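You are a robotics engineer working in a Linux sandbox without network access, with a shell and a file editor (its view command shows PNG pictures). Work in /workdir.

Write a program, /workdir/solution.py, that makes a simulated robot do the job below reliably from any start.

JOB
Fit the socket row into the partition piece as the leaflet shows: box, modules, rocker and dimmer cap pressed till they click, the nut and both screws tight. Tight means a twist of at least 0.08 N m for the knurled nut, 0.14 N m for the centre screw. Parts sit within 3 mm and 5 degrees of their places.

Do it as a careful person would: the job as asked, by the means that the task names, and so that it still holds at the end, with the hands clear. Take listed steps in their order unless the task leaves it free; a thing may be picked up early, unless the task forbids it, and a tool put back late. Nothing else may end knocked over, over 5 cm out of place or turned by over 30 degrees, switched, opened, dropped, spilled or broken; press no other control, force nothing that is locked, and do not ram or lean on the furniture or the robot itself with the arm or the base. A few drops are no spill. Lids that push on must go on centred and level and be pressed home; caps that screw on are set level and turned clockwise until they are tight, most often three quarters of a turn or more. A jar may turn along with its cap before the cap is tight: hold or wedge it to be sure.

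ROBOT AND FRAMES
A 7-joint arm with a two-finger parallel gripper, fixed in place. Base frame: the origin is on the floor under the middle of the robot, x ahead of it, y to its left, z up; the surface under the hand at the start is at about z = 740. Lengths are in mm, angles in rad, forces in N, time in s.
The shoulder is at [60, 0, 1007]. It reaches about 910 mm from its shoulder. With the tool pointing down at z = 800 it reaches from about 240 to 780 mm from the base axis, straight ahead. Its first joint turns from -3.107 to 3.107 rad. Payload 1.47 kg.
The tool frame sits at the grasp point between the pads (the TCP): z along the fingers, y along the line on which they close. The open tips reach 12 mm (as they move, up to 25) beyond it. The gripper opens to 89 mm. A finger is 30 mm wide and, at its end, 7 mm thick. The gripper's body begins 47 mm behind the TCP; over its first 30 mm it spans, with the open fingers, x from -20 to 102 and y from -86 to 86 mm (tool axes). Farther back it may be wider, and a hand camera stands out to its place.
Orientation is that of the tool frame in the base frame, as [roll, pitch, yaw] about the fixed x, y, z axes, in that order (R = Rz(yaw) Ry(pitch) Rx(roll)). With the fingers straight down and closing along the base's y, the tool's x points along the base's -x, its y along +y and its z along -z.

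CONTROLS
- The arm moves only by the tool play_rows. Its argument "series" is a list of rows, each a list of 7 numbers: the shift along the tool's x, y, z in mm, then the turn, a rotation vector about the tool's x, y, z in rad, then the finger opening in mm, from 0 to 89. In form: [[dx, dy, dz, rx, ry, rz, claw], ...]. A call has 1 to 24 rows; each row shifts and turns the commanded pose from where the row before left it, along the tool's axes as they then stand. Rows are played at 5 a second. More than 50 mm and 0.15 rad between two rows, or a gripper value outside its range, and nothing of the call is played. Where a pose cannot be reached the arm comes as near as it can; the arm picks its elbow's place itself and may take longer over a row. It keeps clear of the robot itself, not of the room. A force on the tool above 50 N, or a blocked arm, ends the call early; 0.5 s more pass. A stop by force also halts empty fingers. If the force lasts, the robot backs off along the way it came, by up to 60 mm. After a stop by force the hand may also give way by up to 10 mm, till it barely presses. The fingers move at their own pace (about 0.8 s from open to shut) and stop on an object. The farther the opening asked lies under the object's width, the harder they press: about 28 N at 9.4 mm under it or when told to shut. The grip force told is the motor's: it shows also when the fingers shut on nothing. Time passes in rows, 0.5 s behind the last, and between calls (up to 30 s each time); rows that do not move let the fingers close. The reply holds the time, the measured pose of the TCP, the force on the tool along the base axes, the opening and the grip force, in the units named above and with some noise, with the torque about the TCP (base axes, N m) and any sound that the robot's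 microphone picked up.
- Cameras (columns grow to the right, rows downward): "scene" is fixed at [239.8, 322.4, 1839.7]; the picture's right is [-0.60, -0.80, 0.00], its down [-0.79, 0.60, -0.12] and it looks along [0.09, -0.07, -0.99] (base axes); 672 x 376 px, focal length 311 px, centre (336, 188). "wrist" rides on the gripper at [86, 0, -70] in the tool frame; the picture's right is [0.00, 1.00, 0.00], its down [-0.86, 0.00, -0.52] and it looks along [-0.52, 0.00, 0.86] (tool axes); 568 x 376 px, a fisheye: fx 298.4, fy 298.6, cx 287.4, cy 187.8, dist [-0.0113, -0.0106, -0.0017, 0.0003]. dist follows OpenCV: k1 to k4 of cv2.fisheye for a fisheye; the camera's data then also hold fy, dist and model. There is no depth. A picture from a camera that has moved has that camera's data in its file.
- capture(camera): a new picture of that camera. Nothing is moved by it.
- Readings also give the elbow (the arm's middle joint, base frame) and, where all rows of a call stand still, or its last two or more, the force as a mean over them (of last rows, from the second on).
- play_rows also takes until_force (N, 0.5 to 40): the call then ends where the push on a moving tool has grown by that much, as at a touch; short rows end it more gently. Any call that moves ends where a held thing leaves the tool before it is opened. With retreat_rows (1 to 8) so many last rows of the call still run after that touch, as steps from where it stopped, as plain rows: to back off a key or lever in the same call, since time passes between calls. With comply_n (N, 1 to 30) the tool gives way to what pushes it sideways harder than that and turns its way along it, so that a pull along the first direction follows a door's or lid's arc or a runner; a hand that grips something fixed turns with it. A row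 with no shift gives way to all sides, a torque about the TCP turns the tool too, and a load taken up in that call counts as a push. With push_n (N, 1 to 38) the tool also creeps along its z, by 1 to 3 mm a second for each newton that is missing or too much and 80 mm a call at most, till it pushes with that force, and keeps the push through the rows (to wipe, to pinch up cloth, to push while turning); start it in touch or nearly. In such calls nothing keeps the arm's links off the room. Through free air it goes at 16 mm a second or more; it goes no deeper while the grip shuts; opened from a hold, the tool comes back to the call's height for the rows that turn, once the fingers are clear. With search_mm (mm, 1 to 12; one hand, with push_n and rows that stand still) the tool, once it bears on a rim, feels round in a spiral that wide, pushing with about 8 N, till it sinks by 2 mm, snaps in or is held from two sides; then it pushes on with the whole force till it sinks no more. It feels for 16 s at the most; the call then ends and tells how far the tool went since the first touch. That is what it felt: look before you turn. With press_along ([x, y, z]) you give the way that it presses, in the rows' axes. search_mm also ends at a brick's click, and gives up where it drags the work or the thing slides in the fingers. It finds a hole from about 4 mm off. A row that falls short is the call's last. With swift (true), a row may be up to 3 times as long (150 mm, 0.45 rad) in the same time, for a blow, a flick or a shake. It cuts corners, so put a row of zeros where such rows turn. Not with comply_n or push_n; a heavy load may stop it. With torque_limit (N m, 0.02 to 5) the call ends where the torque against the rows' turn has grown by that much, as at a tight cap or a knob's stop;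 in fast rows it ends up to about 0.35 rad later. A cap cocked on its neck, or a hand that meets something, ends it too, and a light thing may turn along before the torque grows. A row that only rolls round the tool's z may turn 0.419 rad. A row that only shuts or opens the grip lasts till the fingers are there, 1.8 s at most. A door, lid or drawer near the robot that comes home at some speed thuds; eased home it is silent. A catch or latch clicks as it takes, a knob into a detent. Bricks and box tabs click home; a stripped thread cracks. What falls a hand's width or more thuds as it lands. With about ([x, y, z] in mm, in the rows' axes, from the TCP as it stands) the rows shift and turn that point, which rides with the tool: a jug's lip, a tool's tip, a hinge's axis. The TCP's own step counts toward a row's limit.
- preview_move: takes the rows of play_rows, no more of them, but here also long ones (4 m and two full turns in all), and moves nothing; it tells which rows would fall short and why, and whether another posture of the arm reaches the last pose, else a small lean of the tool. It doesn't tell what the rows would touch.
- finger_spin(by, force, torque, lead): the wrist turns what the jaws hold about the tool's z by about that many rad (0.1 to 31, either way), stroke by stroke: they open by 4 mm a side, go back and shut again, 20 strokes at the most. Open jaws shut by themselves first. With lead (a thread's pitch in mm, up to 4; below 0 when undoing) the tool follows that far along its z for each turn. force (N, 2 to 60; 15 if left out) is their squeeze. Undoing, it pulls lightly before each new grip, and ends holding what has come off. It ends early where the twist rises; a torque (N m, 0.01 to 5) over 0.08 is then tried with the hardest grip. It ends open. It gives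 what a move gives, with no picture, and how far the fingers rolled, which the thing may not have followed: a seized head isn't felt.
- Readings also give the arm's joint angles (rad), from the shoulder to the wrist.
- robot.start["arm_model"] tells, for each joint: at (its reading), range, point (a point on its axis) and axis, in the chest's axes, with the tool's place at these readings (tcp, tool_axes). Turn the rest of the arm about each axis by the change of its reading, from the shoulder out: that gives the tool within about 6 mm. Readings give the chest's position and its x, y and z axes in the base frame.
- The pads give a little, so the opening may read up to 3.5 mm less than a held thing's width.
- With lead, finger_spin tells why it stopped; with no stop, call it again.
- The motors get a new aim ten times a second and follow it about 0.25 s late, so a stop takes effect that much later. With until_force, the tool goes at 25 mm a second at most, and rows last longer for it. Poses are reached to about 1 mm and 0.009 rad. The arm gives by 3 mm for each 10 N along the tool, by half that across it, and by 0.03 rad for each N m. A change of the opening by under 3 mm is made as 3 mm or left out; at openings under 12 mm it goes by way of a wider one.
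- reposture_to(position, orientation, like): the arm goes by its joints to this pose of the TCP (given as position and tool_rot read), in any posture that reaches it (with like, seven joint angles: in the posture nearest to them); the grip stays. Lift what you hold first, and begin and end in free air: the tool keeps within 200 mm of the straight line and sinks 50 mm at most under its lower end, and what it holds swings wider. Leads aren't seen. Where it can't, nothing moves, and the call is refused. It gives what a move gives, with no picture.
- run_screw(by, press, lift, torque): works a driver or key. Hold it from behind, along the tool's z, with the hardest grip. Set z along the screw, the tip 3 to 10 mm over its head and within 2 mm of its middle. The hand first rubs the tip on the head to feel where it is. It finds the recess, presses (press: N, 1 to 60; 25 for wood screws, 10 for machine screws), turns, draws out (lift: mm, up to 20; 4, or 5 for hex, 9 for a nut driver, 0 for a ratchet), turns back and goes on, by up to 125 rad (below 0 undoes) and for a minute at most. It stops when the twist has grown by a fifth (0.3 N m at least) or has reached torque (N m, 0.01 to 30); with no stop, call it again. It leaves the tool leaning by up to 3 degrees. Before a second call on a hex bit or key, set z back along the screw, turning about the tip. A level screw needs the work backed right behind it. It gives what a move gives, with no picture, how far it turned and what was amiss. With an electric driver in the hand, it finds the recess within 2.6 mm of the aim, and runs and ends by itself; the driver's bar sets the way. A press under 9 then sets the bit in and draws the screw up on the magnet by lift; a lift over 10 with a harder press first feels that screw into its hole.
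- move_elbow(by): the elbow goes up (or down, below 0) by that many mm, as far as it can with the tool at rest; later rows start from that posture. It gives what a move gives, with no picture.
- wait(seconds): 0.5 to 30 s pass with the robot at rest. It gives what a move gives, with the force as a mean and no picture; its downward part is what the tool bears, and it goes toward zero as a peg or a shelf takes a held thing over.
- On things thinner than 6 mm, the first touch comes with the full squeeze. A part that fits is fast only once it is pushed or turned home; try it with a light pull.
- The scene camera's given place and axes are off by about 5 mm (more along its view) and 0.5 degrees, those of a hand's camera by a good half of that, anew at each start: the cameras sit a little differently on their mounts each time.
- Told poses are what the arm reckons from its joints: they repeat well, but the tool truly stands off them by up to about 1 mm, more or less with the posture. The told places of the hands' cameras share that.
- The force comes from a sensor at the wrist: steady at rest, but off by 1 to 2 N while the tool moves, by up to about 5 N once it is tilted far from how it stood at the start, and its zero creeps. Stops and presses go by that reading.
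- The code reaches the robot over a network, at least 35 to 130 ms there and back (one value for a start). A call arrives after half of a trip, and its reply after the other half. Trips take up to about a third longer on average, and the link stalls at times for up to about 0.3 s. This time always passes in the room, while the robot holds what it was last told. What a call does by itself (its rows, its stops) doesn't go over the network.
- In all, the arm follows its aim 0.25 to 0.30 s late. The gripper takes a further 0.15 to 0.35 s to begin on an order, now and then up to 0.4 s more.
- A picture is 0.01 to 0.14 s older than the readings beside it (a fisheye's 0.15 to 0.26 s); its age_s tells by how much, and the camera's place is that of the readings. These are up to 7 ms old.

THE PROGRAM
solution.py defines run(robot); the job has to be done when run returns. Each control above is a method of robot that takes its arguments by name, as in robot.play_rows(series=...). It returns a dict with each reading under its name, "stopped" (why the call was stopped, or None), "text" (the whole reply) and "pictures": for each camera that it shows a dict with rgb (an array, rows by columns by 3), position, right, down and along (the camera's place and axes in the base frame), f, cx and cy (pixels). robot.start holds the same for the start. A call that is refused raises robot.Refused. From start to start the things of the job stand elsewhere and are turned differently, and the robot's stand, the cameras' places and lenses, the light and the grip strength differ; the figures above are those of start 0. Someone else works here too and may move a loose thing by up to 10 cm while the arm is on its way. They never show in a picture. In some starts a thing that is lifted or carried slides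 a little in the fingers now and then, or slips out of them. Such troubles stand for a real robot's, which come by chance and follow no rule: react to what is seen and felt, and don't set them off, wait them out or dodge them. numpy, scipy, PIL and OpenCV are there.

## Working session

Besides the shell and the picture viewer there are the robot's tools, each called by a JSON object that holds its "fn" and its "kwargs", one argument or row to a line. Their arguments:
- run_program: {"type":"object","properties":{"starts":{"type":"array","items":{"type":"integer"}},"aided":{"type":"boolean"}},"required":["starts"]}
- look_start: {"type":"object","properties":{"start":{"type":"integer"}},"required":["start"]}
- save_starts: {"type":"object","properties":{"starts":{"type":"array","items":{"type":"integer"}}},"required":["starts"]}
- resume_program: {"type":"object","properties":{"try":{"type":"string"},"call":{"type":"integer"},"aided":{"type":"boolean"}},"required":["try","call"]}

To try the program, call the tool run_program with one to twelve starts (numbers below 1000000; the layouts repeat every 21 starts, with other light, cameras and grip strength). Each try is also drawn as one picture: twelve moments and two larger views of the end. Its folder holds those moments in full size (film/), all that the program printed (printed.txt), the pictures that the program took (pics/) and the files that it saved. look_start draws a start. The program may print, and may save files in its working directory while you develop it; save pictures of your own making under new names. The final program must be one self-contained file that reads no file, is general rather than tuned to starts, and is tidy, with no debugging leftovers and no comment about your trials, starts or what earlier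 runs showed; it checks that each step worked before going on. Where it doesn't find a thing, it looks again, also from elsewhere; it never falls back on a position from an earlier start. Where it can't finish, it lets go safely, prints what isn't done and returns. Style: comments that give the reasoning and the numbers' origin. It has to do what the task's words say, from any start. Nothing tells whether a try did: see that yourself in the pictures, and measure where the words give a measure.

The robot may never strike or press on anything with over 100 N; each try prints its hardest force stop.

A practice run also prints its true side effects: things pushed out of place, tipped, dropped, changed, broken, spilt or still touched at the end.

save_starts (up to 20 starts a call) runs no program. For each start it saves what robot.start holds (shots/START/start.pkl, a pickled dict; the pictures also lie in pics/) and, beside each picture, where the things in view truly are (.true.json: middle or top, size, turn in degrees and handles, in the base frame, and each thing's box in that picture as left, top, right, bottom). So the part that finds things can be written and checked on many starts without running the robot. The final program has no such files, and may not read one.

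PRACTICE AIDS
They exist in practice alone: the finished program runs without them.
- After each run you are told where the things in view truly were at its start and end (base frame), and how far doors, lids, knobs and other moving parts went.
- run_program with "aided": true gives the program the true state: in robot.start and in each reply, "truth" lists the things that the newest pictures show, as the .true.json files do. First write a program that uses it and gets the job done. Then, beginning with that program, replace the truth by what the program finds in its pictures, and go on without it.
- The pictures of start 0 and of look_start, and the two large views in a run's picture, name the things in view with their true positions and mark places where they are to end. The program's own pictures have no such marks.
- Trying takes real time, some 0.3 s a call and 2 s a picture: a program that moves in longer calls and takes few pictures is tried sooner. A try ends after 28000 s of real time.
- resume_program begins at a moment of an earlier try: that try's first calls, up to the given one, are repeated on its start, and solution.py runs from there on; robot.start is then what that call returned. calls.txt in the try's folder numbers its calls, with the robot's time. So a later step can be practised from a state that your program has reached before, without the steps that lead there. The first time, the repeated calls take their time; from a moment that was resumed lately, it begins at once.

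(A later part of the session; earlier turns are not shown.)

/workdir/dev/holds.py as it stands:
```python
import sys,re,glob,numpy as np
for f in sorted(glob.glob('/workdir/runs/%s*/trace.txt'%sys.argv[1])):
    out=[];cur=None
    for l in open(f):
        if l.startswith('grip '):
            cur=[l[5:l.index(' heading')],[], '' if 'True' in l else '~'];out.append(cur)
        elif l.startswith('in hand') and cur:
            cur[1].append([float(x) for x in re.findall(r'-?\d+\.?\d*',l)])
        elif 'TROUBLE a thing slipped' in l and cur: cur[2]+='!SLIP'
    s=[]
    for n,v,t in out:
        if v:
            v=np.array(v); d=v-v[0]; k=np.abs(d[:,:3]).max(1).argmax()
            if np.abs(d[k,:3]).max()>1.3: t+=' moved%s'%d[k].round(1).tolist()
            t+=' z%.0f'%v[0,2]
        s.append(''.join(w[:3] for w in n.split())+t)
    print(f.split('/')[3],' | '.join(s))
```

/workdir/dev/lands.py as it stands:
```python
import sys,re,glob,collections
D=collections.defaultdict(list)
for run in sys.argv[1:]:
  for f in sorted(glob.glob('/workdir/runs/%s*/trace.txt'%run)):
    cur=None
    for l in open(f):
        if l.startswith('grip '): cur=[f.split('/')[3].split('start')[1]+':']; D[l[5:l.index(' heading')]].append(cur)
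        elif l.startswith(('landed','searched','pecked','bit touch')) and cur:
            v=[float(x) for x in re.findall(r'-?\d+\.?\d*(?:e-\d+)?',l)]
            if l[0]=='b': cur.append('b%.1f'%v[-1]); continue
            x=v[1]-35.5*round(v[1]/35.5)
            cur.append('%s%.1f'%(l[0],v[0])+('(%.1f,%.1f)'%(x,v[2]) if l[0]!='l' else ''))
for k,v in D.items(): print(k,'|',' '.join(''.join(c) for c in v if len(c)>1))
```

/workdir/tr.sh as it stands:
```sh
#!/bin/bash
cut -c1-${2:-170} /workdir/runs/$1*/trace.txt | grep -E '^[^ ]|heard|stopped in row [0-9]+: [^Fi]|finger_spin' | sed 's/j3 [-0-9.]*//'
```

```bash
cd /workdir; python3 dev/holds.py 044; python3 dev/lands.py 044; for s in 23 33 36 39; do echo == $s; grep -B3 "TROUBLE a thing slipped" runs/044_start$s/trace.txt | cut -c1-200| sed 's/stops so far[^N]*N//; s/j3 [-0-9.]*//'; done; grep -h standing runs/044*/trace.txt
```

```text
044_start23 nut z27 | box z44 | powmod z33 | datmod z42 | swimod z40 | dimmod!SLIP z33 | dimmod z54 | fra~ | fra
044_start30 cap z33 | firscr~ | firscr~ | firscr~ | firscr~ | firscr~ | firscr~ | firscr~ | firscr~ | firscr~ | firscr~ | firscr~ | firscr~ | firscr~ | firscr~ | firscr~ | firscr~ | firscr~ | firscr~ | firscr~ | firscr~ | firscr~ | firscr~ | firscr~ | firscr~ | firscr~ | firscr~ | firscr~ | firscr~ | firscr~ | firscr~ | firscr~ | firscr~ | firscr~ | firscr~ | firscr~ | firscr~ | firscr~ | firscr~ | firscr~ | firscr~ | firscr~ | firscr~ | firscr~ | firscr~ | firscr~ | firscr~ | firscr~ | firscr~ | firscr~ | firscr~ | firscr~ | firscr~ | firscr~ | firscr~ | firscr~ | firscr~ | firscr~ | firscr~ | firscr~ | firscr~ | firscr~ | firscr~ | firscr~ | firscr~ | firscr~ | firscr~ | firscr~ | firscr~ | firscr~ | firscr~ | firscr~ | firscr~ | firscr~ | firscr~ | firscr~ | firscr~ |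 firscr~ | firscr~ | firscr~ | firscr~ | firscr~ | firscr~ | firscr~ | firscr~ | firscr~ | firscr~ | firscr~ | firscr~ | firscr~ | firscr~ | firscr~ | firscr~ | firscr~ | firscr~ | firscr~
044_start32 dimmod~ | dimmod z32 | box moved[-0.6, -0.0, -1.9, 2.0, -2.2, 0.5] z45 | powmod z32 | datmod z32 | swimod z53 | dimmod z32 | fra~ | fra z18 | soccov z29 | datcov z29 | firscr | secscr~ | secscr | dri z154 | roc z30 | dimcov z28 | nut z27 | cap~ | cap z32
044_start33 nut z28 | box z44 | powmod z32 | datmod z32 | swimod moved[4.2, 0.1, 1.4, -0.0, 1.8, -0.1] z33 | swimod z52 | dimmod z32 | fra~ | fra z17 | soccov!SLIP | soccov z29 | datcov z29 | firscr~ | firscr | firscr | secscr | dri z153 | roc~ | roc | roc z29 | dimcov z28 | nut z27 | cap z33
044_start36 box z44 | powmod z32 | datmod z32 | swimod~ | swimod z32 | dimmod!SLIP z32 | dimmod!SLIP z55
044_start39 firscr~ | box moved[0.2, -0.0, 3.5, -0.9, -0.8, 0.0] z44 | powmod z53 | datmod~ | datmod z32 | swimod!SLIP z32 | swimod z53 | dimmod!SLIP z32 | dimmod z54 | fra~ | fra z18 | soccov z30 | datcov | datcov | datcov z30 | firscr | firscr | secscr | dri moved[-1.5, -0.9, 5.5, -1.1, -1.4, 0.1] z154 | roc~ | roc z30 | dimcov z28 | nut z28 | cap z32
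nut | 32:l6.5 33:l7.1 39:l6.9
box | 23:l40.5s0.5(-0.0,-0.0)l40.2s0.4(-0.1,0.4) 32:l39.9s0.7(0.1,0.3)l40.5s0.6(0.1,0.6) 33:l40.6s0.8(0.3,-0.1) 36:l39.9s0.5(-0.1,0.1) 39:l28.9s0.6(-0.5,0.4)l41.8s1.5(-0.6,-0.1)
power module | 23:l11.5 32:l12.6 33:l12.7 36:l12.5 39:l0.7
data module | 23:l3.2 32:l12.7 33:l12.4 36:l12.5 39:l12.5
switch module | 23:l4.7 32:l0.8 33:l11.0 33:l2.7s2.5(0.1,0.7) 36:l12.2 39:l12.7 39:l1.7
dimmer module | 23:l12.5 23:l0.4 32:l12.7 33:l12.5 36:l12.8 39:l12.7 39:l0.9
frame | 32:l-0.3 33:l-0.2 39:l-0.5
cap | 32:l0.9 33:l3.4 39:l0.9
first screw | 32:p-1.0(4.6,-0.3) 33:p-0.8(4.9,-0.5) 39:p-0.9(4.4,0.3)
socket cover | 32:l4.8s0.2(-0.2,-0.9) 33:l0.1 39:l0.0
data cover | 32:l4.5s-0.6(0.2,-0.4) 33:l4.6s-0.8(1.7,-0.6) 39:l0.2
second screw | 32:p-1.0(4.9,-0.9) 33:p-0.7(4.8,-1.1) 39:p-0.7(4.9,0.3)
driver | 32:b-2.5b-1.6 33:b-1.1b-1.3 39:b-0.9b-1.2b-1.4
rocker | 32:l3.7s0.6(-0.1,-0.6) 33:l2.6s-0.5(-0.1,-2.6) 39:l3.4s2.9(-5.4,-1.1)l3.3s2.5(0.8,2.9)l2.7s3.2(6.9,-2.9)l3.2s-0.3(-2.2,0.6)
dimmer cover | 32:l0.2 33:l0.2 39:l-0.1
== 23
  #251 rows3  t 428.4 [495.6, -117.3, 842.4] F [-2.8, -0.1, 9.6] w 20.4 0.5  
  #252 rows3  t 430.5 [497.0, -117.3, 842.5] F [-3.1, 0.4, 16.4] w 21.6 0.1  
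  #253 rows3  t 431.7 [496.6, -117.1, 841.6] F [-1.7, -0.2, 2.3] w 20.0 0.7  heard: snap | stopped in row 1: the held thing left the tool; the commanded pose is now the measured one
TROUBLE a thing slipped out of the fingers
== 33
  #328 rows3  t 558.0 [90.6, 476.6, 769.6] F [-0.3, 0.3, 0.2] w 54.8 27.0   | 
  #329 rows4  t 559.4 [90.2, 476.5, 859.2] F [-0.2, 0.0, -0.1] w 48.3 1.8  heard: thud | 
  #330 rows1  t 559.8 [90.1, 476.7, 859.2] F [-0.3, 0.4, 0.0] w 44.0 0.0   |  | stopped in row 1: the held thing left the tool; the commanded pose is now the
TROUBLE a thing slipped out of the fingers
== 36
  #220 rows3  t 371.4 [609.9, 231.7, 842.1] F [-3.5, -1.8, 14.6] w 20.8 1.5  
  #221 rows3  t 373.5 [610.9, 232.4, 841.4] F [-0.1, 0.2, 16.7] w 29.2 2.3  
  #222 rows3  t 375.2 [610.0, 232.2, 841.4] F [-0.2, -0.5, 1.8] w 20.0 0.3  heard: snap | stopped in row 3: the held thing left the tool; the commanded pose is now the measured one
TROUBLE a thing slipped out of the fingers
--
   fit 59 ['partition'] [534.79 307.57 740.09] [  0.01  -0.01 -45.37] share 0.90 n 99 miss 0.17
  #238 rows2 {'until_force': 8} t 399.9 [609.6, 232.1, 867.3] F [1.0, 0.4, -0.3] w 46.0 28.3  
  #239 rows19 {'until_force': 5} t 403.6 [610.2, 232.3, 842.9] F [0.8, 0.3, -1.1] w 9.6 27.6  stopped in row 14: the held thing left the tool; the commanded pose is now the measured one
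TROUBLE a thing slipped out of the fingers
== 39
  #220 rows3  t 377.4 [319.2, -384.0, 842.1] F [-3.9, 2.6, 18.0] w 21.1 5.8  
  #221 rows3  t 379.3 [319.5, -384.5, 840.5] F [-0.2, 2.6, 21.6] w 27.5 2.4  heard: snap
  #222 rows4  t 380.6 [318.5, -383.6, 841.2] F [-0.2, 0.2, 0.6] w 20.5 0.0  stopped in row 3: the held thing left the tool; the commanded pose is now the measured one
TROUBLE a thing slipped out of the fingers
--
  #272 rows3  t 452.6 [268.6, -433.5, 842.0] F [-0.7, 2.1, 8.9] w 20.5 1.2  
  #273 rows3  t 454.4 [270.0, -434.4, 841.0] F [2.0, -0.5, 12.0] w 23.1 0.1  heard: snap
  #274 rows3  t 455.4 [269.3, -433.6, 841.2] F [-0.3, 0.3, 1.1] w 20.0 0.1  stopped in row 1: the held thing left the tool; the commanded pose is now the measured one
TROUBLE a thing slipped out of the fingers
standing 1.4032315 -0.14211647
standing 1.3748991 0.9662335
standing 1.1928458 -0.1452121
standing 1.5807283 1.1385331
standing 1.182684 -0.1760206
standing 1.3470798 0.9667711
```

```bash
cd /workdir; f() { cut -c1-${1:-190} | sed 's/stops so far[^N]*N//; s/j3 [-0-9.]*//; s/{.until_force.: /{/'; }; n=$(grep -n "^grip rocker" runs/044_start33/trace.txt | tail -1 | cut -d: -f1); sed -n "$((n+8)),$((n+48))p" runs/044_start33/trace.txt | grep -v "^   fit" | f; echo ==23; n=$(grep -n "^grip frame" runs/044_start23/trace.txt | head -1 | cut -d: -f1); sed -n "$n,$((n+60))p" runs/044_start23/trace.txt | f 150 | head -48
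```

```text
  #531 rows1  t 912.1 [209.3, 462.9, 842.3] F [-0.7, 0.5, 0.1] w 70.7 0.0  
  #532 rows13 {6} t 915.8 [210.0, 463.1, 766.9] F [-0.4, 0.3, 0.1] w 70.7 0.0  
  #533 rows3  t 918.2 [209.8, 462.9, 766.9] F [-0.4, 0.4, 0.0] w 54.8 27.0   | 
  #534 rows4  t 919.6 [209.2, 462.5, 858.6] F [-0.2, 0.4, -0.1] w 54.8 27.4  
  #535 rows1  t 920.5 [209.4, 462.8, 858.4] F [-0.5, 0.2, -0.2] w 54.8 27.9   | 
  #536 capture 87 rocker
in hand [-1.69  0.26 28.9 ] [  0.24  -0.25 -89.92]
  #537 reposture_to  t 923.0 [370.7, 252.0, 1120.2] F [-0.3, 0.3, -0.2] w 54.8 27.8  
  #538 reposture_to  t 924.5 [453.0, 319.1, 893.6] F [-0.6, 0.5, -0.6] w 54.8 28.1  
  #539 rows1  t 925.4 [453.1, 318.9, 894.3] F [-0.6, 0.3, -0.2] w 54.8 27.5   | 
  #540 capture 88 rocker
in hand [-1.34  0.07 28.72] [  0.26  -0.29 -89.78]
  #541 rows2 {8} t 928.0 [453.0, 318.7, 853.6] F [-0.4, 0.3, -0.2] w 54.8 27.4  
  #542 rows9 {5} t 930.5 [453.6, 318.7, 841.8] F [-0.6, -0.1, 0.6] w 54.8 27.2   | stopped in row 9: FORCE
landed 2.5684088803311624 [35.72  0.4  72.57]
  #543 rows2 {'push_n': 10, 'press_along': [-0.00645575780599051, 0.0010609218446853003, 0.9999785985889847], 'search_mm': 4} t 944.5 [451.5, 317.1, 838.7] F [-0.7, -1.4, 1.9] w 54.8 28.0 j3
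searched -0.5315911196687466 [35.38 -2.62 69.49]
  #544 rows1  t 945.3 [451.6, 317.1, 838.7] F [-0.7, -1.9, 1.5] w 54.8 27.7   | 
  #545 capture 89 rocker
in hand [-1.54  0.2  28.8 ] [  0.19  -0.21 -89.77]
  #546 rows3  t 946.7 [451.9, 317.1, 838.4] F [-3.9, -4.5, 9.1] w 54.8 27.0  
  #547 rows3  t 948.0 [451.9, 317.1, 838.2] F [-6.4, -7.0, 18.0] w 54.8 27.8  
  #548 rows3  t 949.2 [451.3, 316.4, 837.6] F [-7.3, -7.3, 24.7] w 54.8 28.1  heard: snap | 
  #549 rows4  t 950.6 [451.1, 316.2, 839.8] F [1.9, 0.8, -1.7] w 54.8 27.1  heard: pop | 
  #550 rows3  t 952.3 [451.2, 316.7, 840.9] F [-0.4, 0.2, -0.1] w 64.0 0.1   | 
  #551 rows3  t 953.5 [451.7, 317.1, 930.6] F [-0.7, -0.2, -0.2] w 64.0 0.2  
  #552 rows3  t 955.4 [451.6, 317.5, 931.0] F [-0.6, 0.0, 0.0] w 88.8 0.1   | 
  #553 rows1  t 956.2 [451.6, 317.5, 931.0] F [-0.6, 0.1, 0.1] w 88.8 0.0   | 
  #554 capture 90 None
rocker off its place [ 0.58 -0.16  1.14] [-0.36 -0.02 -0.39] 0.9444444444444444
== saved the rocker at call 554
grip dimmer cover heading 90.0 lean 0.0 opening 71.0 True
==23
grip frame heading 90.0 lean 0.0 opening 40 False
  #283 rows3  t 471.9 [495.8, -116.6, 921.1] F [-0.3, -0.1, 0.4] w 88.8 0.1  
  #284 reposture_to  t 473.8 [436.3, 236.8, 857.3] F [-0.2, -0.1, 0.8] w 88.8 0.1  
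  #285 rows1  t 474.6 [436.4, 236.7, 857.2] F [-0.3, -0.3, 0.5] w 88.8 0.1  
  #286 capture 52 None
   fit 63 ['frame'] [436.76 235.34 739.86] [ 0.09 -0.07 -0.14] share 0.96 n 477 miss 0.17
  #287 rows3  t 476.8 [436.4, 236.7, 857.3] F [-0.3, -0.5, 0.4] w 39.6 0.0  
  #288 rows1  t 477.6 [436.6, 235.4, 842.3] F [-0.4, -0.2, 0.4] w 39.6 0.0  
  #289 rows13 {6} t 481.2 [436.5, 235.7, 766.9] F [-0.2, 0.1, 0.4] w 39.6 0.0  
  #290 rows3  t 483.0 [436.3, 235.6, 766.6] F [-0.1, -0.2, 0.3] w 23.6 28.1  
  #291 rows4  t 484.5 [436.7, 235.6, 857.4] F [-0.3, -0.3, -0.3] w 23.6 27.6  
  #292 reposture_to  t 486.2 [406.1, 250.4, 857.0] F [-0.2, -0.2, -0.3] w 23.6 28.0  
  #293 rows2 {8} t 489.9 [406.5, 250.6, 781.9] F [-1.9, -0.8, 6.5] w 23.2 27.5  
  #294 rows8 {3} t 490.9 [406.3, 250.3, 781.9] F [-0.2, -0.1, 0.8] w 23.2 28.1  stopped in row 2: FORCE
  #295 rows3  t 492.4 [406.1, 250.1, 781.8] F [-0.5, -0.4, 0.6] w 36.0 0.1  
  #296 rows3  t 493.6 [405.6, 250.0, 872.5] F [-0.3, -0.3, 0.4] w 36.0 0.0  
grip frame heading 0.0 lean 0.0 opening 89 True
  #297 rows3  t 495.7 [405.7, 250.0, 872.1] F [-0.4, -0.3, 0.5] w 88.8 0.1  
  #298 reposture_to  t 498.3 [406.9, 250.4, 847.7] F [-0.5, -0.4, 0.6] w 88.8 0.1  
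  #299 rows1  t 499.1 [406.6, 250.4, 847.7] F [-0.3, -0.2, 0.6] w 88.8 0.0  
  #300 capture 53 None
   fit 64 ['frame'] [407.84 247.57 740.55] [-0.01  0.01 46.55] share 0.21 n 377 miss 0.42
  #301 rows3  t 500.5 [406.6, 250.4, 847.7] F [-0.4, -0.2, 0.5] w 88.8 0.1  
  #302 reposture_to  t 502.1 [312.0, 292.3, 967.4] F [-0.2, -0.5, 0.2] w 88.8 0.1  
  #303 rows1  t 502.9 [312.4, 292.3, 967.3] F [-0.1, -0.4, 0.0] w 88.8 0.1  
  #304 capture 54 None
  #305 reposture_to  t 504.4 [378.3, 207.4, 986.4] F [-0.3, -0.1, 0.3] w 88.8 0.0  
  #306 rows1  t 505.2 [378.3, 207.5, 986.4] F [-0.2, -0.4, 0.3] w 88.8 0.0  
  #307 capture 55 None
  #308 reposture_to  t 506.7 [441.8, 164.4, 967.4] F [-0.3, -0.5, 0.2] w 88.8 0.1  
  #309 rows1  t 507.5 [441.8, 164.6, 967.4] F [0.1, -0.1, 0.2] w 88.8 0.1  
  #310 capture 56 None
  #311 reposture_to  t 508.9 [447.0, 297.5, 967.7] F [-0.4, -0.3, 0.5] w 88.8 0.0  
  #312 rows1  t 509.7 [447.3, 297.0, 967.4] F [-0.3, -0.3, 0.2] w 88.8 0.1  
  #313 capture 57 None
find frame merit 0.38 score 0.40 off 0.01 share 0.31 1341 next 0.34 [-0.12  0.27  0.37]
  #314 reposture_to  t 511.9 [350.9, 312.5, 1038.3] F [-0.3, -0.1, 0.8] w 88.8 0.1  
  #315 rows1  t 512.8 [351.2, 312.7, 1037.4] F [-0.1, -0.1, 0.3] w 88.8 0.1  
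  #316 capture 58 None
  #317 reposture_to  t 515.1 [447.1, 122.9, 1056.5] F [-0.3, -0.1, 0.4] w 88.8 0.1  
  #318 rows1  t 515.9 [447.1, 122.9, 1056.5] F [-0.5, -0.2, 0.4] w 88.8 0.0  
  #319 capture 59 None
  #320 reposture_to  t 517.6 [388.9, -146.4, 1045.8] F [-0.3, -0.2, 0.3] w 88.8 0.0  
  #321 rows1  t 519.2 [389.1, -146.1, 1045.6] F [-0.3, -0.3, 0.5] w 88.8 0.1  
  #322 capture 60 None
  #323 reposture_to  t 520.6 [349.0, -332.4, 1037.0] F [-0.4, -0.3, 0.1] w 88.8 0.0  
  #324 rows1  t 521.4 [349.2, -332.3, 1037.1] F [-0.4, -0.3, 0.0] w 88.8 0.0  
  #325 capture 61 None
```

```bash
cd /workdir; f() { cut -c1-${1:-190} | sed 's/stops so far[^N]*N//; s/j3 [-0-9.]*//; s/{.until_force.: /{/'; }; n=$(grep -n "^grip first" runs/044_start30/trace.txt | head -1 | cut -d: -f1); sed -n "$((n-3)),$((n+24))p" runs/044_start30/trace.txt | f 160; echo ==32; grep -B8 -A6 TROUBLE runs/044_start32/trace.txt | f 150
```

```text
  #103 rows1  t 193.2 [468.3, -110.0, 850.4] F [-0.1, 0.1, 0.1] w 89.0 0.1  
  #104 capture 25 None
   screw fit [ 507.01 -121.17  739.3 ] -71.04478046724032 [np.float64(0.978), np.float64(0.831)] 1.1592388
grip first screw heading 59.99999999999999 lean 0.0 opening 31.928203230275507 False
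  #105 rows3  t 196.6 [468.3, -109.9, 850.4] F [0.0, 0.1, 0.0] w 89.0 0.0  
  #106 reposture_to  t 198.4 [498.4, -117.1, 855.7] F [0.0, 0.1, -0.2] w 89.0 0.1  
  #107 rows1  t 199.2 [498.3, -116.6, 855.3] F [-0.1, 0.1, -0.1] w 89.0 0.1  
  #108 capture 26 None
   screw fit [ 498.59 -111.35  739.3 ] 56.533466076664496 [np.float64(0.333), np.float64(0.333)] 0.5707594
  #109 rows3  t 200.6 [498.3, -116.6, 855.3] F [-0.1, 0.1, 0.0] w 89.0 0.1  
  #110 reposture_to  t 202.2 [438.6, -51.0, 973.8] F [0.1, 0.0, -0.1] w 89.0 0.0  
  #111 rows1  t 203.0 [438.8, -51.1, 973.9] F [-0.2, 0.1, 0.0] w 89.0 0.1  
  #112 capture 27 None
  #113 reposture_to  t 204.4 [401.6, -173.8, 965.3] F [-0.4, -0.1, 0.1] w 89.0 0.0  
  #114 rows1  t 205.2 [401.9, -173.3, 965.3] F [-0.2, 0.1, 0.0] w 89.0 0.1  
  #115 capture 28 None
  #116 reposture_to  t 206.9 [540.2, -177.8, 965.4] F [-0.2, 0.1, -0.3] w 89.0 0.0  
  #117 rows1  t 207.7 [539.8, -177.9, 965.4] F [-0.2, 0.1, -0.3] w 89.0 0.1  
  #118 capture 29 None
  #119 reposture_to  t 209.7 [538.4, -48.5, 965.7] F [-0.1, 0.2, -0.1] w 89.0 0.1  
  #120 rows1  t 210.6 [538.4, -48.6, 965.7] F [-0.1, 0.1, -0.2] w 89.0 0.0  
  #121 capture 30 None
brass spot 0.52898705 [-1.   0.5]
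  #122 reposture_to  t 213.0 [470.2, -110.5, 850.5] F [-0.1, 0.1, 0.0] w 89.0 0.0  
  #123 rows1  t 213.8 [470.2, -110.4, 850.4] F [-0.1, 0.1, -0.1] w 89.0 0.1  
  #124 capture 31 None
   screw fit [ 507.21 -121.61  739.3 ] -70.6891432034791 [np.float64(0.967), np.float64(0.778)] 1.1830524
grip first screw heading 59.99999999999999 lean 0.0 opening 31.928203230275507 False
==32
  #71 rows13 {6} t 123.5 [498.5, 270.3, 804.2] F [0.1, -0.1, 0.0] w 25.5 0.0  
  #72 rows3  t 125.3 [498.5, 270.3, 804.3] F [0.2, -0.1, 0.3] w 9.5 27.8  
  #73 rows24 {12} t 130.8 [470.1, 271.8, 832.5] F [0.1, 0.3, -0.2] w 9.5 27.6  
  #74 rows23 {12} t 136.1 [463.8, 266.6, 887.0] F [0.3, 0.3, -0.7] w 9.5 27.3  
  #75 rows2  t 137.4 [464.0, 266.9, 922.0] F [0.2, 0.4, -0.3] w 9.5 28.2  
  #76 rows6  t 139.3 [463.5, 266.0, 922.8] F [0.2, -0.3, -1.1] w 9.5 28.2  
  #77 rows2  t 141.2 [463.9, 266.5, 962.9] F [0.1, 0.0, -0.7] w 9.5 27.5  
  #78 rows8  t 143.4 [394.2, 219.5, 1119.6] F [0.0, -0.2, -0.9] w 9.5 28.5  
TROUBLE reposture_to was refused: it found no way there; nothing moved
== saved trouble78 at call 78
  #79 rows1  t 144.4 [394.4, 219.6, 1119.5] F [-0.1, -0.3, -0.5] w 9.5 28.2  
  #80 reposture_to  t 149.6 [520.3, 463.0, 894.1] F [-0.1, -0.4, -0.5] w 9.5 27.5  
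  #81 rows2 {8} t 153.5 [520.6, 462.7, 815.7] F [0.1, -0.4, -0.7] w 9.5 28.2  
  #82 rows9 {3} t 156.0 [521.0, 463.0, 804.3] F [0.0, -0.3, 0.6] w 9.5 27.8  stopped in row 9: FORCE
  #83 rows3  t 157.7 [521.0, 463.0, 804.3] F [0.1, -0.4, 0.3] w 22.4 0.0  
```

```bash
cd /workdir && wc -l src/*.py dev/*.py && cat src/a_arm.py
```

```text
   263 src/a_arm.py
   215 src/b_shapes.py
   169 src/c_vision.py
    56 src/d_screw.py
   127 src/d_survey.py
   266 src/e_bench.py
   194 src/f_hand.py
   145 src/g_take.py
   291 src/h_job.py
    30 dev/aid.py
    33 dev/ba.py
    92 dev/base.py
     7 dev/c1.py
    10 dev/c10.py
    22 dev/c11.py
     9 dev/c12.py
    10 dev/c13.py
    12 dev/c14.py
    12 dev/c15.py
    18 dev/c16.py
    14 dev/c17.py
    20 dev/c18.py
    13 dev/c19.py
    10 dev/c2.py
    17 dev/c20.py
    16 dev/c21.py
    10 dev/c22.py
    12 dev/c23.py
     4 dev/c24.py
    13 dev/c25.py
     7 dev/c26.py
     7 dev/c27.py
     4 dev/c28.py
     3 dev/c3.py
    12 dev/c4.py
    12 dev/c5.py
    14 dev/c6.py
     9 dev/c7.py
    10 dev/c8.py
    13 dev/c9.py
     7 dev/ed.py
    26 dev/h2.py
    17 dev/holds.py
    13 dev/lands.py
     7 dev/lastv.py
    12 dev/lib.py
    24 dev/m1.py
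    32 dev/m2.py
    11 dev/m3.py
    36 dev/m4.py
    19 dev/m5.py
     8 dev/m6.py
    13 dev/m7.py
     9 dev/m8.py
    12 dev/m9.py
    39 dev/meas.py
     6 dev/mk.py
    38 dev/plan.py
    11 dev/sum18.py
    29 dev/sv.py
    18 dev/t1.py
    37 dev/t2.py
    12 dev/t3.py
    16 dev/t4.py
    24 dev/t5.py
     5 dev/t6.py
    12 dev/t7.py
    12 dev/t8.py
    10 dev/t9.py
    36 dev/trace.py
    81 dev/vis.py
  2833 total
import heapq
from contextlib import suppress
from itertools import product

import cv2
import numpy as np
from scipy.fft import fft2, ifft2
from scipy.optimize import minimize
from scipy.spatial.transform import Rotation

UP = np.array([0., 0., 1.])
DEG = np.pi / 180


class Trouble(Exception):
    """A step did not work; whoever catches it tries again or gives up."""


class Refusal(Trouble):
    """The robot did not take a call."""


# ---------------------------------------------------------------- poses (4 x 4 matrices, mm)

def pose(p=(0, 0, 0), turn=(0, 0, 0)):
    T = np.eye(4)
    T[:3, :3] = cv2.Rodrigues(np.asarray(turn, float))[0]
    T[:3, 3] = p
    return T


def flat(x, y, z, yaw=0.):
    return pose((x, y, z), (0, 0, yaw))


def inv(T):
    out = np.eye(4)
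    out[:3, :3] = T[:3, :3].T
    out[:3, 3] = -T[:3, :3].T @ T[:3, 3]
    return out


def apply(T, points):
    return np.asarray(points, float) @ T[:3, :3].T + T[:3, 3]


def turn_of(T):
    return Rotation.from_matrix(T[:3, :3]).as_rotvec()


def yaw_of(T):
    return np.arctan2(T[1, 0], T[0, 0])


def lean_of(T):
    """Angle between a pose's z and the vertical, up or down."""
    return np.arccos(min(1., abs(T[2, 2])))


def raised(T, dz):
    return pose((0, 0, dz)) @ T


def wrap(angle, period=2 * np.pi):
    return (angle + period / 2) % period - period / 2


def norm(v):
    return float(np.linalg.norm(v))


def between(A, B, share):
    T = A @ pose(turn=turn_of(inv(A) @ B) * share)
    T[:3, 3] = A[:3, 3] + (B[:3, 3] - A[:3, 3]) * share
    return T


# A level pose times DOWN is the tool pointing down, its camera on the pose's +x side.
DOWN = pose(turn=(np.pi, 0, 0))


def tip(opening):
    """How far the fingertips reach beyond the TCP: they swing on links of 55 mm, which
    stand straight at an opening of 19 mm (measured by touching the bench)."""
    return 25.3 - 55 + np.sqrt(55 ** 2 - (opening / 2 - 9.5) ** 2)


# ---------------------------------------------------------------- the arm

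SPRING = 1.85     # N for each mm that the commanded pose lies under a tool that bears on something


class Chain:
    """The arm's kinematics, from the model that the robot tells at the start."""

    def __init__(self, start):
        model = start["arm_model"]
        chest = np.eye(4)
        chest[:3, :3] = np.array(start["chest axes"]).T
        chest[:3, 3] = start["chest position"]
        self.at, self.range = np.array(model["at"]), np.array(model["range"])
        self.points = apply(chest, model["point"])
        self.axes = np.array(model["axis"]) @ chest[:3, :3].T
        self.axes /= np.linalg.norm(self.axes, axis=1)[:, None]
        self.tool = chest @ pose(model["tcp"], Rotation.from_matrix(np.array(model["tool_axes"]).T).as_rotvec())
        self.shoulder = self.points[0]

    def forward(self, q):
        """The tool's pose, and a point on each joint's axis and that axis."""
        R, t, points, axes = np.eye(3), np.zeros(3), [], []
        for point, axis, angle in zip(self.points, self.axes, q - self.at):
            points.append(R @ point + t)
            axes.append(R @ axis)
            R = R @ cv2.Rodrigues(axis * angle)[0]
            t = points[-1] - R @ point
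        T = np.eye(4)
        T[:3, :3], T[:3, 3] = R, t
        return T @ self.tool, np.array(points), np.array(axes)

    def polar(self, T):
        x, y = T[:2, 3] - self.shoulder[:2]
        return np.hypot(x, y), np.arctan2(y, x)

    def solve(self, T, near=None):
        """Joints for a pose with the elbow on top (third joint at 0), or None. Margins are
        kept to the joints' ends and to the stretched arm, where it would follow badly, and the
        elbow is kept from swinging far back, where the camera's mast stands."""
        bearing = self.polar(T)[1]
        heading = np.arctan2(T[0, 1], -T[1, 1])
        q = np.array([bearing, 0.3, 0, 1.6, 0, 1.2, wrap(bearing - heading)] if near is None else near, float)
        q[2] = 0
        free = [0, 1, 3, 4, 5, 6]
        for _ in range(30):
            now, points, axes = self.forward(q)
            error = np.r_[(T[:3, 3] - now[:3, 3]) / 300, now[:3, :3] @ turn_of(inv(now) @ T)]
            if np.abs(error).max() < 1e-3:
                q[6] = wrap(q[6])
                inside = np.all((q > self.range[:, 0] + 0.12) & (q < self.range[:, 1] - 0.12))
                return q if inside and q[3] > 0.72 and q[1] > -0.75 else None
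            J = np.c_[np.cross(axes, now[:3, 3] - points) / 300, axes].T[:, free]
            step = J.T @ np.linalg.solve(J @ J.T + 1e-3 * np.eye(6), error)
            q[free] += step * min(1, 0.5 / np.abs(step).max())
        return None


class Arm:
    """Turns poses into rows. Rows count from the commanded pose, so that one is tracked."""

    def __init__(self, robot):
        self.robot, self.chain = robot, Chain(robot.start)
        self.reply, self.heard, self.slipped = robot.start, "", False
        self.aim, self.opening = self.pose, 89.

    @property
    def pose(self):
        return pose(self.reply["position"], Rotation.from_euler("xyz", self.reply["tool_rot"]).as_rotvec())

    @property
    def joints(self):
        return np.array(self.reply["joint angles"])

    @property
    def width(self):
        return self.reply["width"]

    @property
    def force(self):
        return np.array(self.reply["contact_force"])

    def call(self, control, **arguments):
        try:
            self.reply = getattr(self.robot, control)(**arguments)
        except self.robot.Refused as refusal:
            raise Refusal(f"{control} was refused: {refusal}")
        self.heard += self.reply["text"]
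        trace(self, control, arguments)
        if "left the tool" in (self.reply["stopped"] or ""):
            self.slipped = True
            raise Trouble("a thing slipped out of the fingers")
        return self.reply["stopped"]

    def resync(self):
        """After a stop the commanded pose is where the tool got to. Its turn is kept unless
        that changed, since the readings' turn is coarser than the tracked one."""
        turned = norm(turn_of(inv(self.aim) @ self.pose)) > 0.03
        self.aim = self.pose if turned else pose(self.reply["position"], turn_of(self.aim))

    def play(self, poses, still=0, **options):
        """Go through the poses, then stand for some rows. Gives the reason of a stop, if any."""
        poses = list(poses)
        poses += [poses[-1] if poses else self.aim] * still
        for first in range(0, len(poses), 24):
            rows = []
            for T in poses[first:first + 24]:
                # The robot takes a row to 0.1 mm and 0.001 rad, so the aim is tracked that way too.
                step = inv(self.aim) @ T
                shift, turn = step[:3, 3].round(1), turn_of(step).round(3)
                rows.append([float(v) for v in (*shift, *turn, self.opening)])
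                self.aim = self.aim @ pose(shift, turn)
            stopped = self.call("play_rows", series=rows, **options)
            if "out of reach" in self.reply["text"]:
                self.resync()
                raise Trouble("the arm fell short of a pose")
            if stopped or (norm(self.force) < 3 and norm(self.aim[:3, 3] - self.reply["position"]) > 4.5):
                self.resync()
            if stopped:
                return stopped
        return None

    def line(self, T, step=40., still=0, **options):
        move = inv(self.aim) @ T
        count = int(max(1, np.ceil(norm(move[:3, 3]) / step), np.ceil(norm(turn_of(move)) / 0.13)))
        return self.play([between(self.aim, T, (i + 1) / count) for i in range(count)], still, **options)

    def lift(self, by, step=40., **options):
        return self.line(raised(self.aim, by), step, **options)

    def shift(self, by, step=40., **options):
        return self.line(pose(by) @ self.aim, step, **options)

    def press(self, most, until=None, rest=0.):
        """Push straight down with up to most N, in steps, till a word is heard. The arm is a
        spring of 1.85 N/mm that would push the tool outward by half as much, so the aim is
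        drawn inward and follows the sideways force. Gives whether the word came."""
        bearing = self.chain.polar(self.aim)[1]
        inward = -0.13 * np.array([np.cos(bearing), np.sin(bearing)])
        self.heard = ""
        for _ in range(12):
            push = self.force[2] - rest
            if push > most - 1.5 or (until and until in self.heard):
                break
            depth = min(5, (most - push) / 2)
            if self.shift((*(inward * depth * (push > 3) + 0.12 * self.force[:2]), -depth), step=3, still=1):
                break
        self.deepest = self.pose
        self.relax(rest)
        return bool(until) and until in self.heard

    def push(self, force, rows, rest, **options):
        """Let the robot itself keep up a downward push. It does not tell how deep it leaves the
        commanded pose, so that is reckoned from the load."""
        self.play([], still=rows, push_n=force, press_along=[float(v) for v in -self.aim[2, :3]], **options)
        self.aim = pose(self.pose[:3, 3] - (self.force[2] - rest) / SPRING * UP, turn_of(self.aim))

    def relax(self, rest=0.):
        """Take the aim back to where the tool stands, so that it bears on nothing."""
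        for _ in range(3):
            if abs(self.force[2] - rest) < 3 and norm(self.force[:2]) < 3:
                break
            self.shift(np.array(self.reply["position"]) - self.aim[:3, 3] + 0.1 * (self.force - rest * UP), step=8, still=1)

    def grip(self, opening):
        self.opening = float(np.clip(opening, 0, 89))
        return self.play([], still=3)

    def swing(self, T, joints):
        """Go to a pose by the joints, which also brings the elbow back on top."""
        self.call("reposture_to", position=[float(v) for v in T[:3, 3]], like=[float(v) for v in joints],
                  orientation=[float(v) for v in Rotation.from_matrix(T[:3, :3]).as_euler("xyz")])
        self.aim = T
        if self.reply["stopped"]:
            self.resync()
            raise Trouble("the arm was stopped on its way")
```

```bash
cd /workdir && cat src/h_job.py
```

```text
# ---------------------------------------------------------------- the job

class Seat:
    """Where a part ends: place in the row and height of its foot over the bench. Coming down it
    can first touch at entry over that; under inside it is past every rim and can be pressed."""

    def __init__(self, x, z, entry, inside, clicks=False):
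        self.pose, self.entry, self.inside, self.clicks = pose((x, 0, z)), entry, inside, clicks


SEATS = {
    "box": Seat(0, 18, 47, 12, True),
    "power module": Seat(PLACES[0], 38, 30, 2.6, True), "data module": Seat(PLACES[1], 38, 30, 2.6, True),
    "switch module": Seat(PLACES[2], 38, 30, 2.6, True), "dimmer module": Seat(PLACES[3], 38, 30, 2.6, True),
    "frame": Seat(0, 63, 37, 1.7),
    "socket cover": Seat(PLACES[0], 70, 8, 2), "data cover": Seat(PLACES[1], 70, 8, 2),
    "rocker": Seat(PLACES[2], 70, 10, 2.5, True), "dimmer cover": Seat(PLACES[3], 70, 30, 2),
    "nut": Seat(PLACES[3], 79, 21, 12), "cap": Seat(PLACES[3], 80, 20, 10, True)}

FLOOR = 70 + COVER_FLOOR          # where a screw enters its cover, over the bench
STANDING = FLOOR + 7.6            # the top of a screw that stands on its thread


class Job(Hand):

    def __init__(self, robot):
        super().__init__(robot)
        self.rest = 0.                       # the upward force told in free air, just over a seat
        self.tight = set()

    def where(self):
        """The held part's pose in the partition's frame."""
        return inv(self.at["partition"]) @ self.arm.pose @ self.in_hand

    def easiest(self, targets, *rises):
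        """Of poses for the held part, the one with room for the arm and its joints far from their ends."""
        solids = self.solids()

        def merit(target):
            T = self.at["partition"] @ target @ inv(self.in_hand)
            if not self.reachable(T, *rises):
                return -np.inf
            q = self.chain.solve(T)
            return min(0, clearance(self.links(q), solids) - 10) - abs(q[6]) - abs(q[3] - 1.8)

        return max(targets, key=merit)

    def line_up(self, target, rise):
        """Hover over a target and give the tool's pose for it. Part and partition are measured
        in one picture, so the errors of arm and camera drop out."""
        partition = self.at["partition"]
        self.travel(raised(partition @ target @ inv(self.in_hand), rise))
        view = self.snap()
        if not self.still_held(view):
            raise Trouble(f"the {self.held} has shifted in the fingers")
        fit = Fit(SHAPES["partition"], partition, [view], np.array([1, 1, 0.05, 0.001, 0.001, 0.005]), 4.,
                  self.blockers(view, "partition"))
        return (fit.pose if fit.good() else partition) @ target @ inv(self.in_hand)

    def lower(self, T, entry, inside, reach=4):
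        """Bring the tool down toward T, feeling round wherever the part lands on a rim."""
        arm = self.arm
        arm.line(raised(T, entry + 4), until_force=8)
        arm.heard = ""
        self.rest = arm.force[2]
        for _ in range(3):
            arm.line(raised(T, -3), step=2, until_force=5)
            landed = arm.pose[2, 3] - T[2, 3]
            say('landed', landed, self.where()[:3, 3])
            if landed < inside:
                return True
            arm.push(10, 2, self.rest, search_mm=reach)
            found = arm.pose[2, 3] - T[2, 3]
            say('searched', found, self.where()[:3, 3])
            arm.relax(self.rest)
            if found < inside:
                return True
            if landed - found > 1.5:
                T = pose((*(arm.pose - T)[:2, 3], 0)) @ T
            arm.lift(3)
            arm.line(raised(T, found + 3), step=3, until_force=5)
        return False

    def set_in(self, name):
        """Fetch a part and lower it into its seat."""
        seat = SEATS[name]
        self.fetch(name)
        turns = range(0, 360, 15 if name in ("nut", "cap") else 180)
        target = self.easiest([seat.pose @ flat(0, 0, 0, turn * DEG) for turn in turns], -3, seat.entry + 45)
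        for _ in range(3):
            T = self.line_up(target, seat.entry + 45)
            if "module" in name and self.gripped > BLOCK + 10:
                # Fingers round the plate get no deeper than the board; the module drops the rest.
                self.arm.line(raised(T, 40), until_force=8)
                self.rest, self.arm.heard = self.arm.force[2], ""
                depth = max(1.5, self.level + BOARD + 1 - lowest(T @ fingers(self.arm.width)))
                self.arm.line(raised(T, depth), step=3, until_force=5, still=1)
                say('landed', self.where()[2, 3] - target[2, 3], self.where()[:3, 3])
                self.let_go(2)
                self.at[name] = raised(self.at["partition"] @ target, 1)
                return target
            if self.lower(T, seat.entry, seat.inside) and self.still_held(self.snap()):
                off = (self.where() - target)[:3, 3]
                if off[2] < seat.inside + 0.5 and norm(off[:2]) < 3.5:
                    return target
            self.arm.line(raised(T, seat.entry + 45), step=10)
        raise Trouble(f"the {name} does not go into its place")

    def leave(self, name, target):
        """Let go of a fitted part and see that it stays, within the task's 3 mm and 5 degrees."""
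        if self.held:
            self.let_go(3)
        self.arm.lift(HOVER)
        self.arm.grip(89)
        self.at[name] = self.at["partition"] @ target
        view = self.snap()
        fit = Fit(shape_of(name), self.at[name], [view], np.array([1, 1, 1, 0.01, 0.01, 0.02]), 5., self.blockers(view, name))
        off = inv(self.at[name]) @ fit.pose
        say(name, 'off its place', off[:3, 3], turn_of(off) / DEG, fit.share)
        if not fit.good(0.4):
            self.lose(name)
            raise Trouble(f"the {name} is not seen in its place")
        if norm(off[:3, 3]) > 3 or norm(turn_of(off)) > 5 * DEG:
            self.at[name] = fit.pose
            raise Trouble(f"the {name} sits askew")
        self.fitted.add(name)

    def press_home(self, name):
        """Where a part slides in the grip before it clicks, press on its top with the fingertips.
        On a module they stand apart, to both sides of what rises from its middle."""
        arm, opening = self.arm, 20 * ("module" in name)
        top = {"box": RIM - 3}.get(name, BLOCK_TOP if opening else shape_of(name).height)
        if self.held:
            self.let_go(3)
        part = self.at[name]
        T = flat(*part[:2, 3], part[2, 3] + top + tip(opening), yaw_of(arm.aim)) @ DOWN
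        arm.line(raised(T, 25), step=10)
        arm.grip(opening)
        arm.line(raised(T, -8), step=2, until_force=5)
        return arm.press(47, "snap", self.rest)

    def fit_part(self, name):
        arm, target = self.arm, self.set_in(name)
        # Push fits take up to 45 N; at 50 N the robot stops by itself.
        if SEATS[name].clicks and not ("snap" in arm.heard or self.held and arm.press(47, "snap", self.rest) or self.press_home(name)):
            raise Trouble(f"the {name} does not click")
        self.leave(name, target)

    def fit_nut(self, name):
        arm = self.arm
        target = self.set_in(name)
        for _ in range(6):
            stopped = arm.call("finger_spin", by=20, force=15, torque=0.14, lead=1.)
            arm.resync()
            say('spun', self.where()[:3, 3])
            if stopped:
                break
        if not (stopped and "torque asked for" in stopped):
            raise Trouble("the nut does not get tight")
        self.leave(name, target)

    def peck(self, T):
        """Find a screw's hole by straight pecks on a widening spiral. Dragged sideways the
        screw would tilt in the pads, and a tilted screw jams in its thread."""
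        arm, centre, height, through = self.arm, T, 10., False
        arm.line(raised(T, height + 2), until_force=8)
        for count in range(45):
            radius = 0.7 if through else 0.4 * np.sqrt(count)
            aim = pose((radius * np.cos(2.4 * count), radius * np.sin(2.4 * count), 0)) @ centre
            arm.play([raised(arm.aim, 1.5)] * 2 + [raised(aim, height + 1.5)], still=1)
            arm.line(raised(aim, -2), step=1, until_force=3)
            height = arm.pose[2, 3] - T[2, 3]
            say('pecked', height, self.where()[:3, 3], arm.reply["moment"])
            if height < 1.7:
                return
            # Under the cover's 3 mm floor comes the module's hole; the cover slides to meet it.
            if height < 5 and not through:
                centre = pose((*(arm.pose - T)[:2, 3], 0)) @ T
            through = height < 5
        raise Trouble("the screw does not go into its hole")

    def stand_screw(self, name, x):
        """The hand is pitched nearly level so that the screw hangs upright. Pointing along the
        row, the fingers pass over the data cover's blocks and can set it 6 mm deep."""
        arm = self.arm
        self.fetch(name)
        seat = self.at["partition"] @ pose((x, 0, FLOOR - 6)) @ inv(SCREW_TIP)
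        self.travel(raised(seat @ inv(self.in_hand), 55))
        self.peck(seat @ inv(self.in_hand))
        self.let_go(3)
        arm.lift(50)
        head = apply(self.at["partition"], (x, 0, STANDING - 1))
        view = self.look(head, 230)
        if view:
            middle, around = (np.median(brassness(view.sample(view.project(head + circle(size, 0)[:, :3])[None])))
                              for size in (5.5, 18))
            say('standing', middle, around)
        self.fitted.add(name)

    def drive_screw(self, x):
        arm = self.arm
        target = self.easiest([flat(x, 0, STANDING - BIT, turn * DEG) for turn in range(0, 360, 30)], -10, 30)
        T = self.line_up(target, 30)
        for aside in [(0, 0)] + [(r * np.cos(a), r * np.sin(a)) for r in (2, 3.6) for a in np.arange(6) * np.pi / 3 + r]:
            aim = pose((*aside, 0)) @ T
            arm.line(raised(aim, 5), step=5, until_force=4, still=1)
            # The arm's aim is coarse in angle, which counts at the end of the long driver.
            aim = pose((*((aim - arm.pose) @ self.in_hand)[:2, 3], 0)) @ aim
            rest = arm.force[2]
            arm.line(raised(aim, -6), step=1, until_force=3)
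            touch = self.where()[2, 3] - target[2, 3]
            say('bit touch', aside, self.where()[:3, 3], touch)
            # In the recess the tip stands 2.5 mm under the head's top, beside the head over 5 mm.
            if -4.5 < touch < -1.1:
                arm.heard = ""
                for _ in range(5):
                    arm.push(13, 8, rest)
                    if "click" in arm.heard:
                        break
                twist = arm.reply["moment"][2]
                say('driven', twist, self.where()[:3, 3], 'click' in arm.heard)
                arm.relax(rest)
                self.unwind()
                if twist > 0.25:
                    arm.lift(30, step=3, until_force=8)
                    return
            arm.lift(8, step=3)
        raise Trouble("the bit finds no recess")

    def unwind(self):
        """The clutch leaves the bit wedged in the screw; the hand gives way to the twist."""
        arm = self.arm
        for _ in range(3):
            twist = arm.reply["moment"][2]
            if abs(twist) < 0.1:
                break
            axis = (arm.aim @ self.in_hand)[:3, 3]
            arm.line(pose(axis, (0, 0, 0.09 * twist)) @ pose(-axis) @ arm.aim, still=2)

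    def tighten_screws(self):
        self.take("driver")
        # The block is loose, so the driver goes back to where it has just stood.
        stood = self.arm.pose @ self.in_hand
        self.at["tool block"] = flat(*stood[:2, 3], self.level, yaw_of(stood))
        for name, x in zip(SCREWS, PLACES[1::-1]):
            if name not in self.tight:
                self.drive_screw(x)
                self.tight.add(name)
        self.put_driver_back()

    def clear_opening(self):
        """What lies under the opening would be shut in by the box. One part may be in the way of another."""
        for name in sorted((*PARTS, *SCREWS), key=lambda name: -shape_of(name).height) * 2:
            if name in self.at and self.in_opening(name):
                self.attempt(lambda: (self.take(name), self.set_down()), tries=2)
        self.account_for("box")
        if any(self.in_opening(name) for name in (*PARTS, *SCREWS) if name in self.at):
            raise Trouble("a part lies under the opening")

    def attempt(self, step, *arguments, tries=4):
        """Try a step till it works. Gives None then, else the last trouble."""
        for _ in range(tries):
            try:
                step(*arguments)
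                return None
            except Trouble as error:
                trouble = error
                say('TROUBLE', trouble); print('TROUBLE', trouble); save(self, 'trouble%d' % _N[0])
            for _ in range(3):
                try:
                    self.recover()
                    break
                except Trouble as error:
                    say('TROUBLE in recover', error); print('TROUBLE in recover', error)
            else:
                break
        return trouble

    def steps(self):
        """The leaflet's steps in its order."""
        def fit(*names):
            return [(f"the {name}", self.fit_nut if name == "nut" else self.fit_part, name) for name in names]

        return [("finding the parts", self.explore), ("clearing the opening", self.clear_opening),
                *fit("box", "power module", "data module", "switch module", "dimmer module", "frame",
                     "socket cover", "data cover"),
                ("the data cover's screw", self.stand_screw, SCREWS[0], PLACES[1]),
                ("the socket cover's screw", self.stand_screw, SCREWS[1], PLACES[0]),
                ("tightening the screws", self.tighten_screws), *fit("rocker", "dimmer cover", "nut", "cap")]
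```

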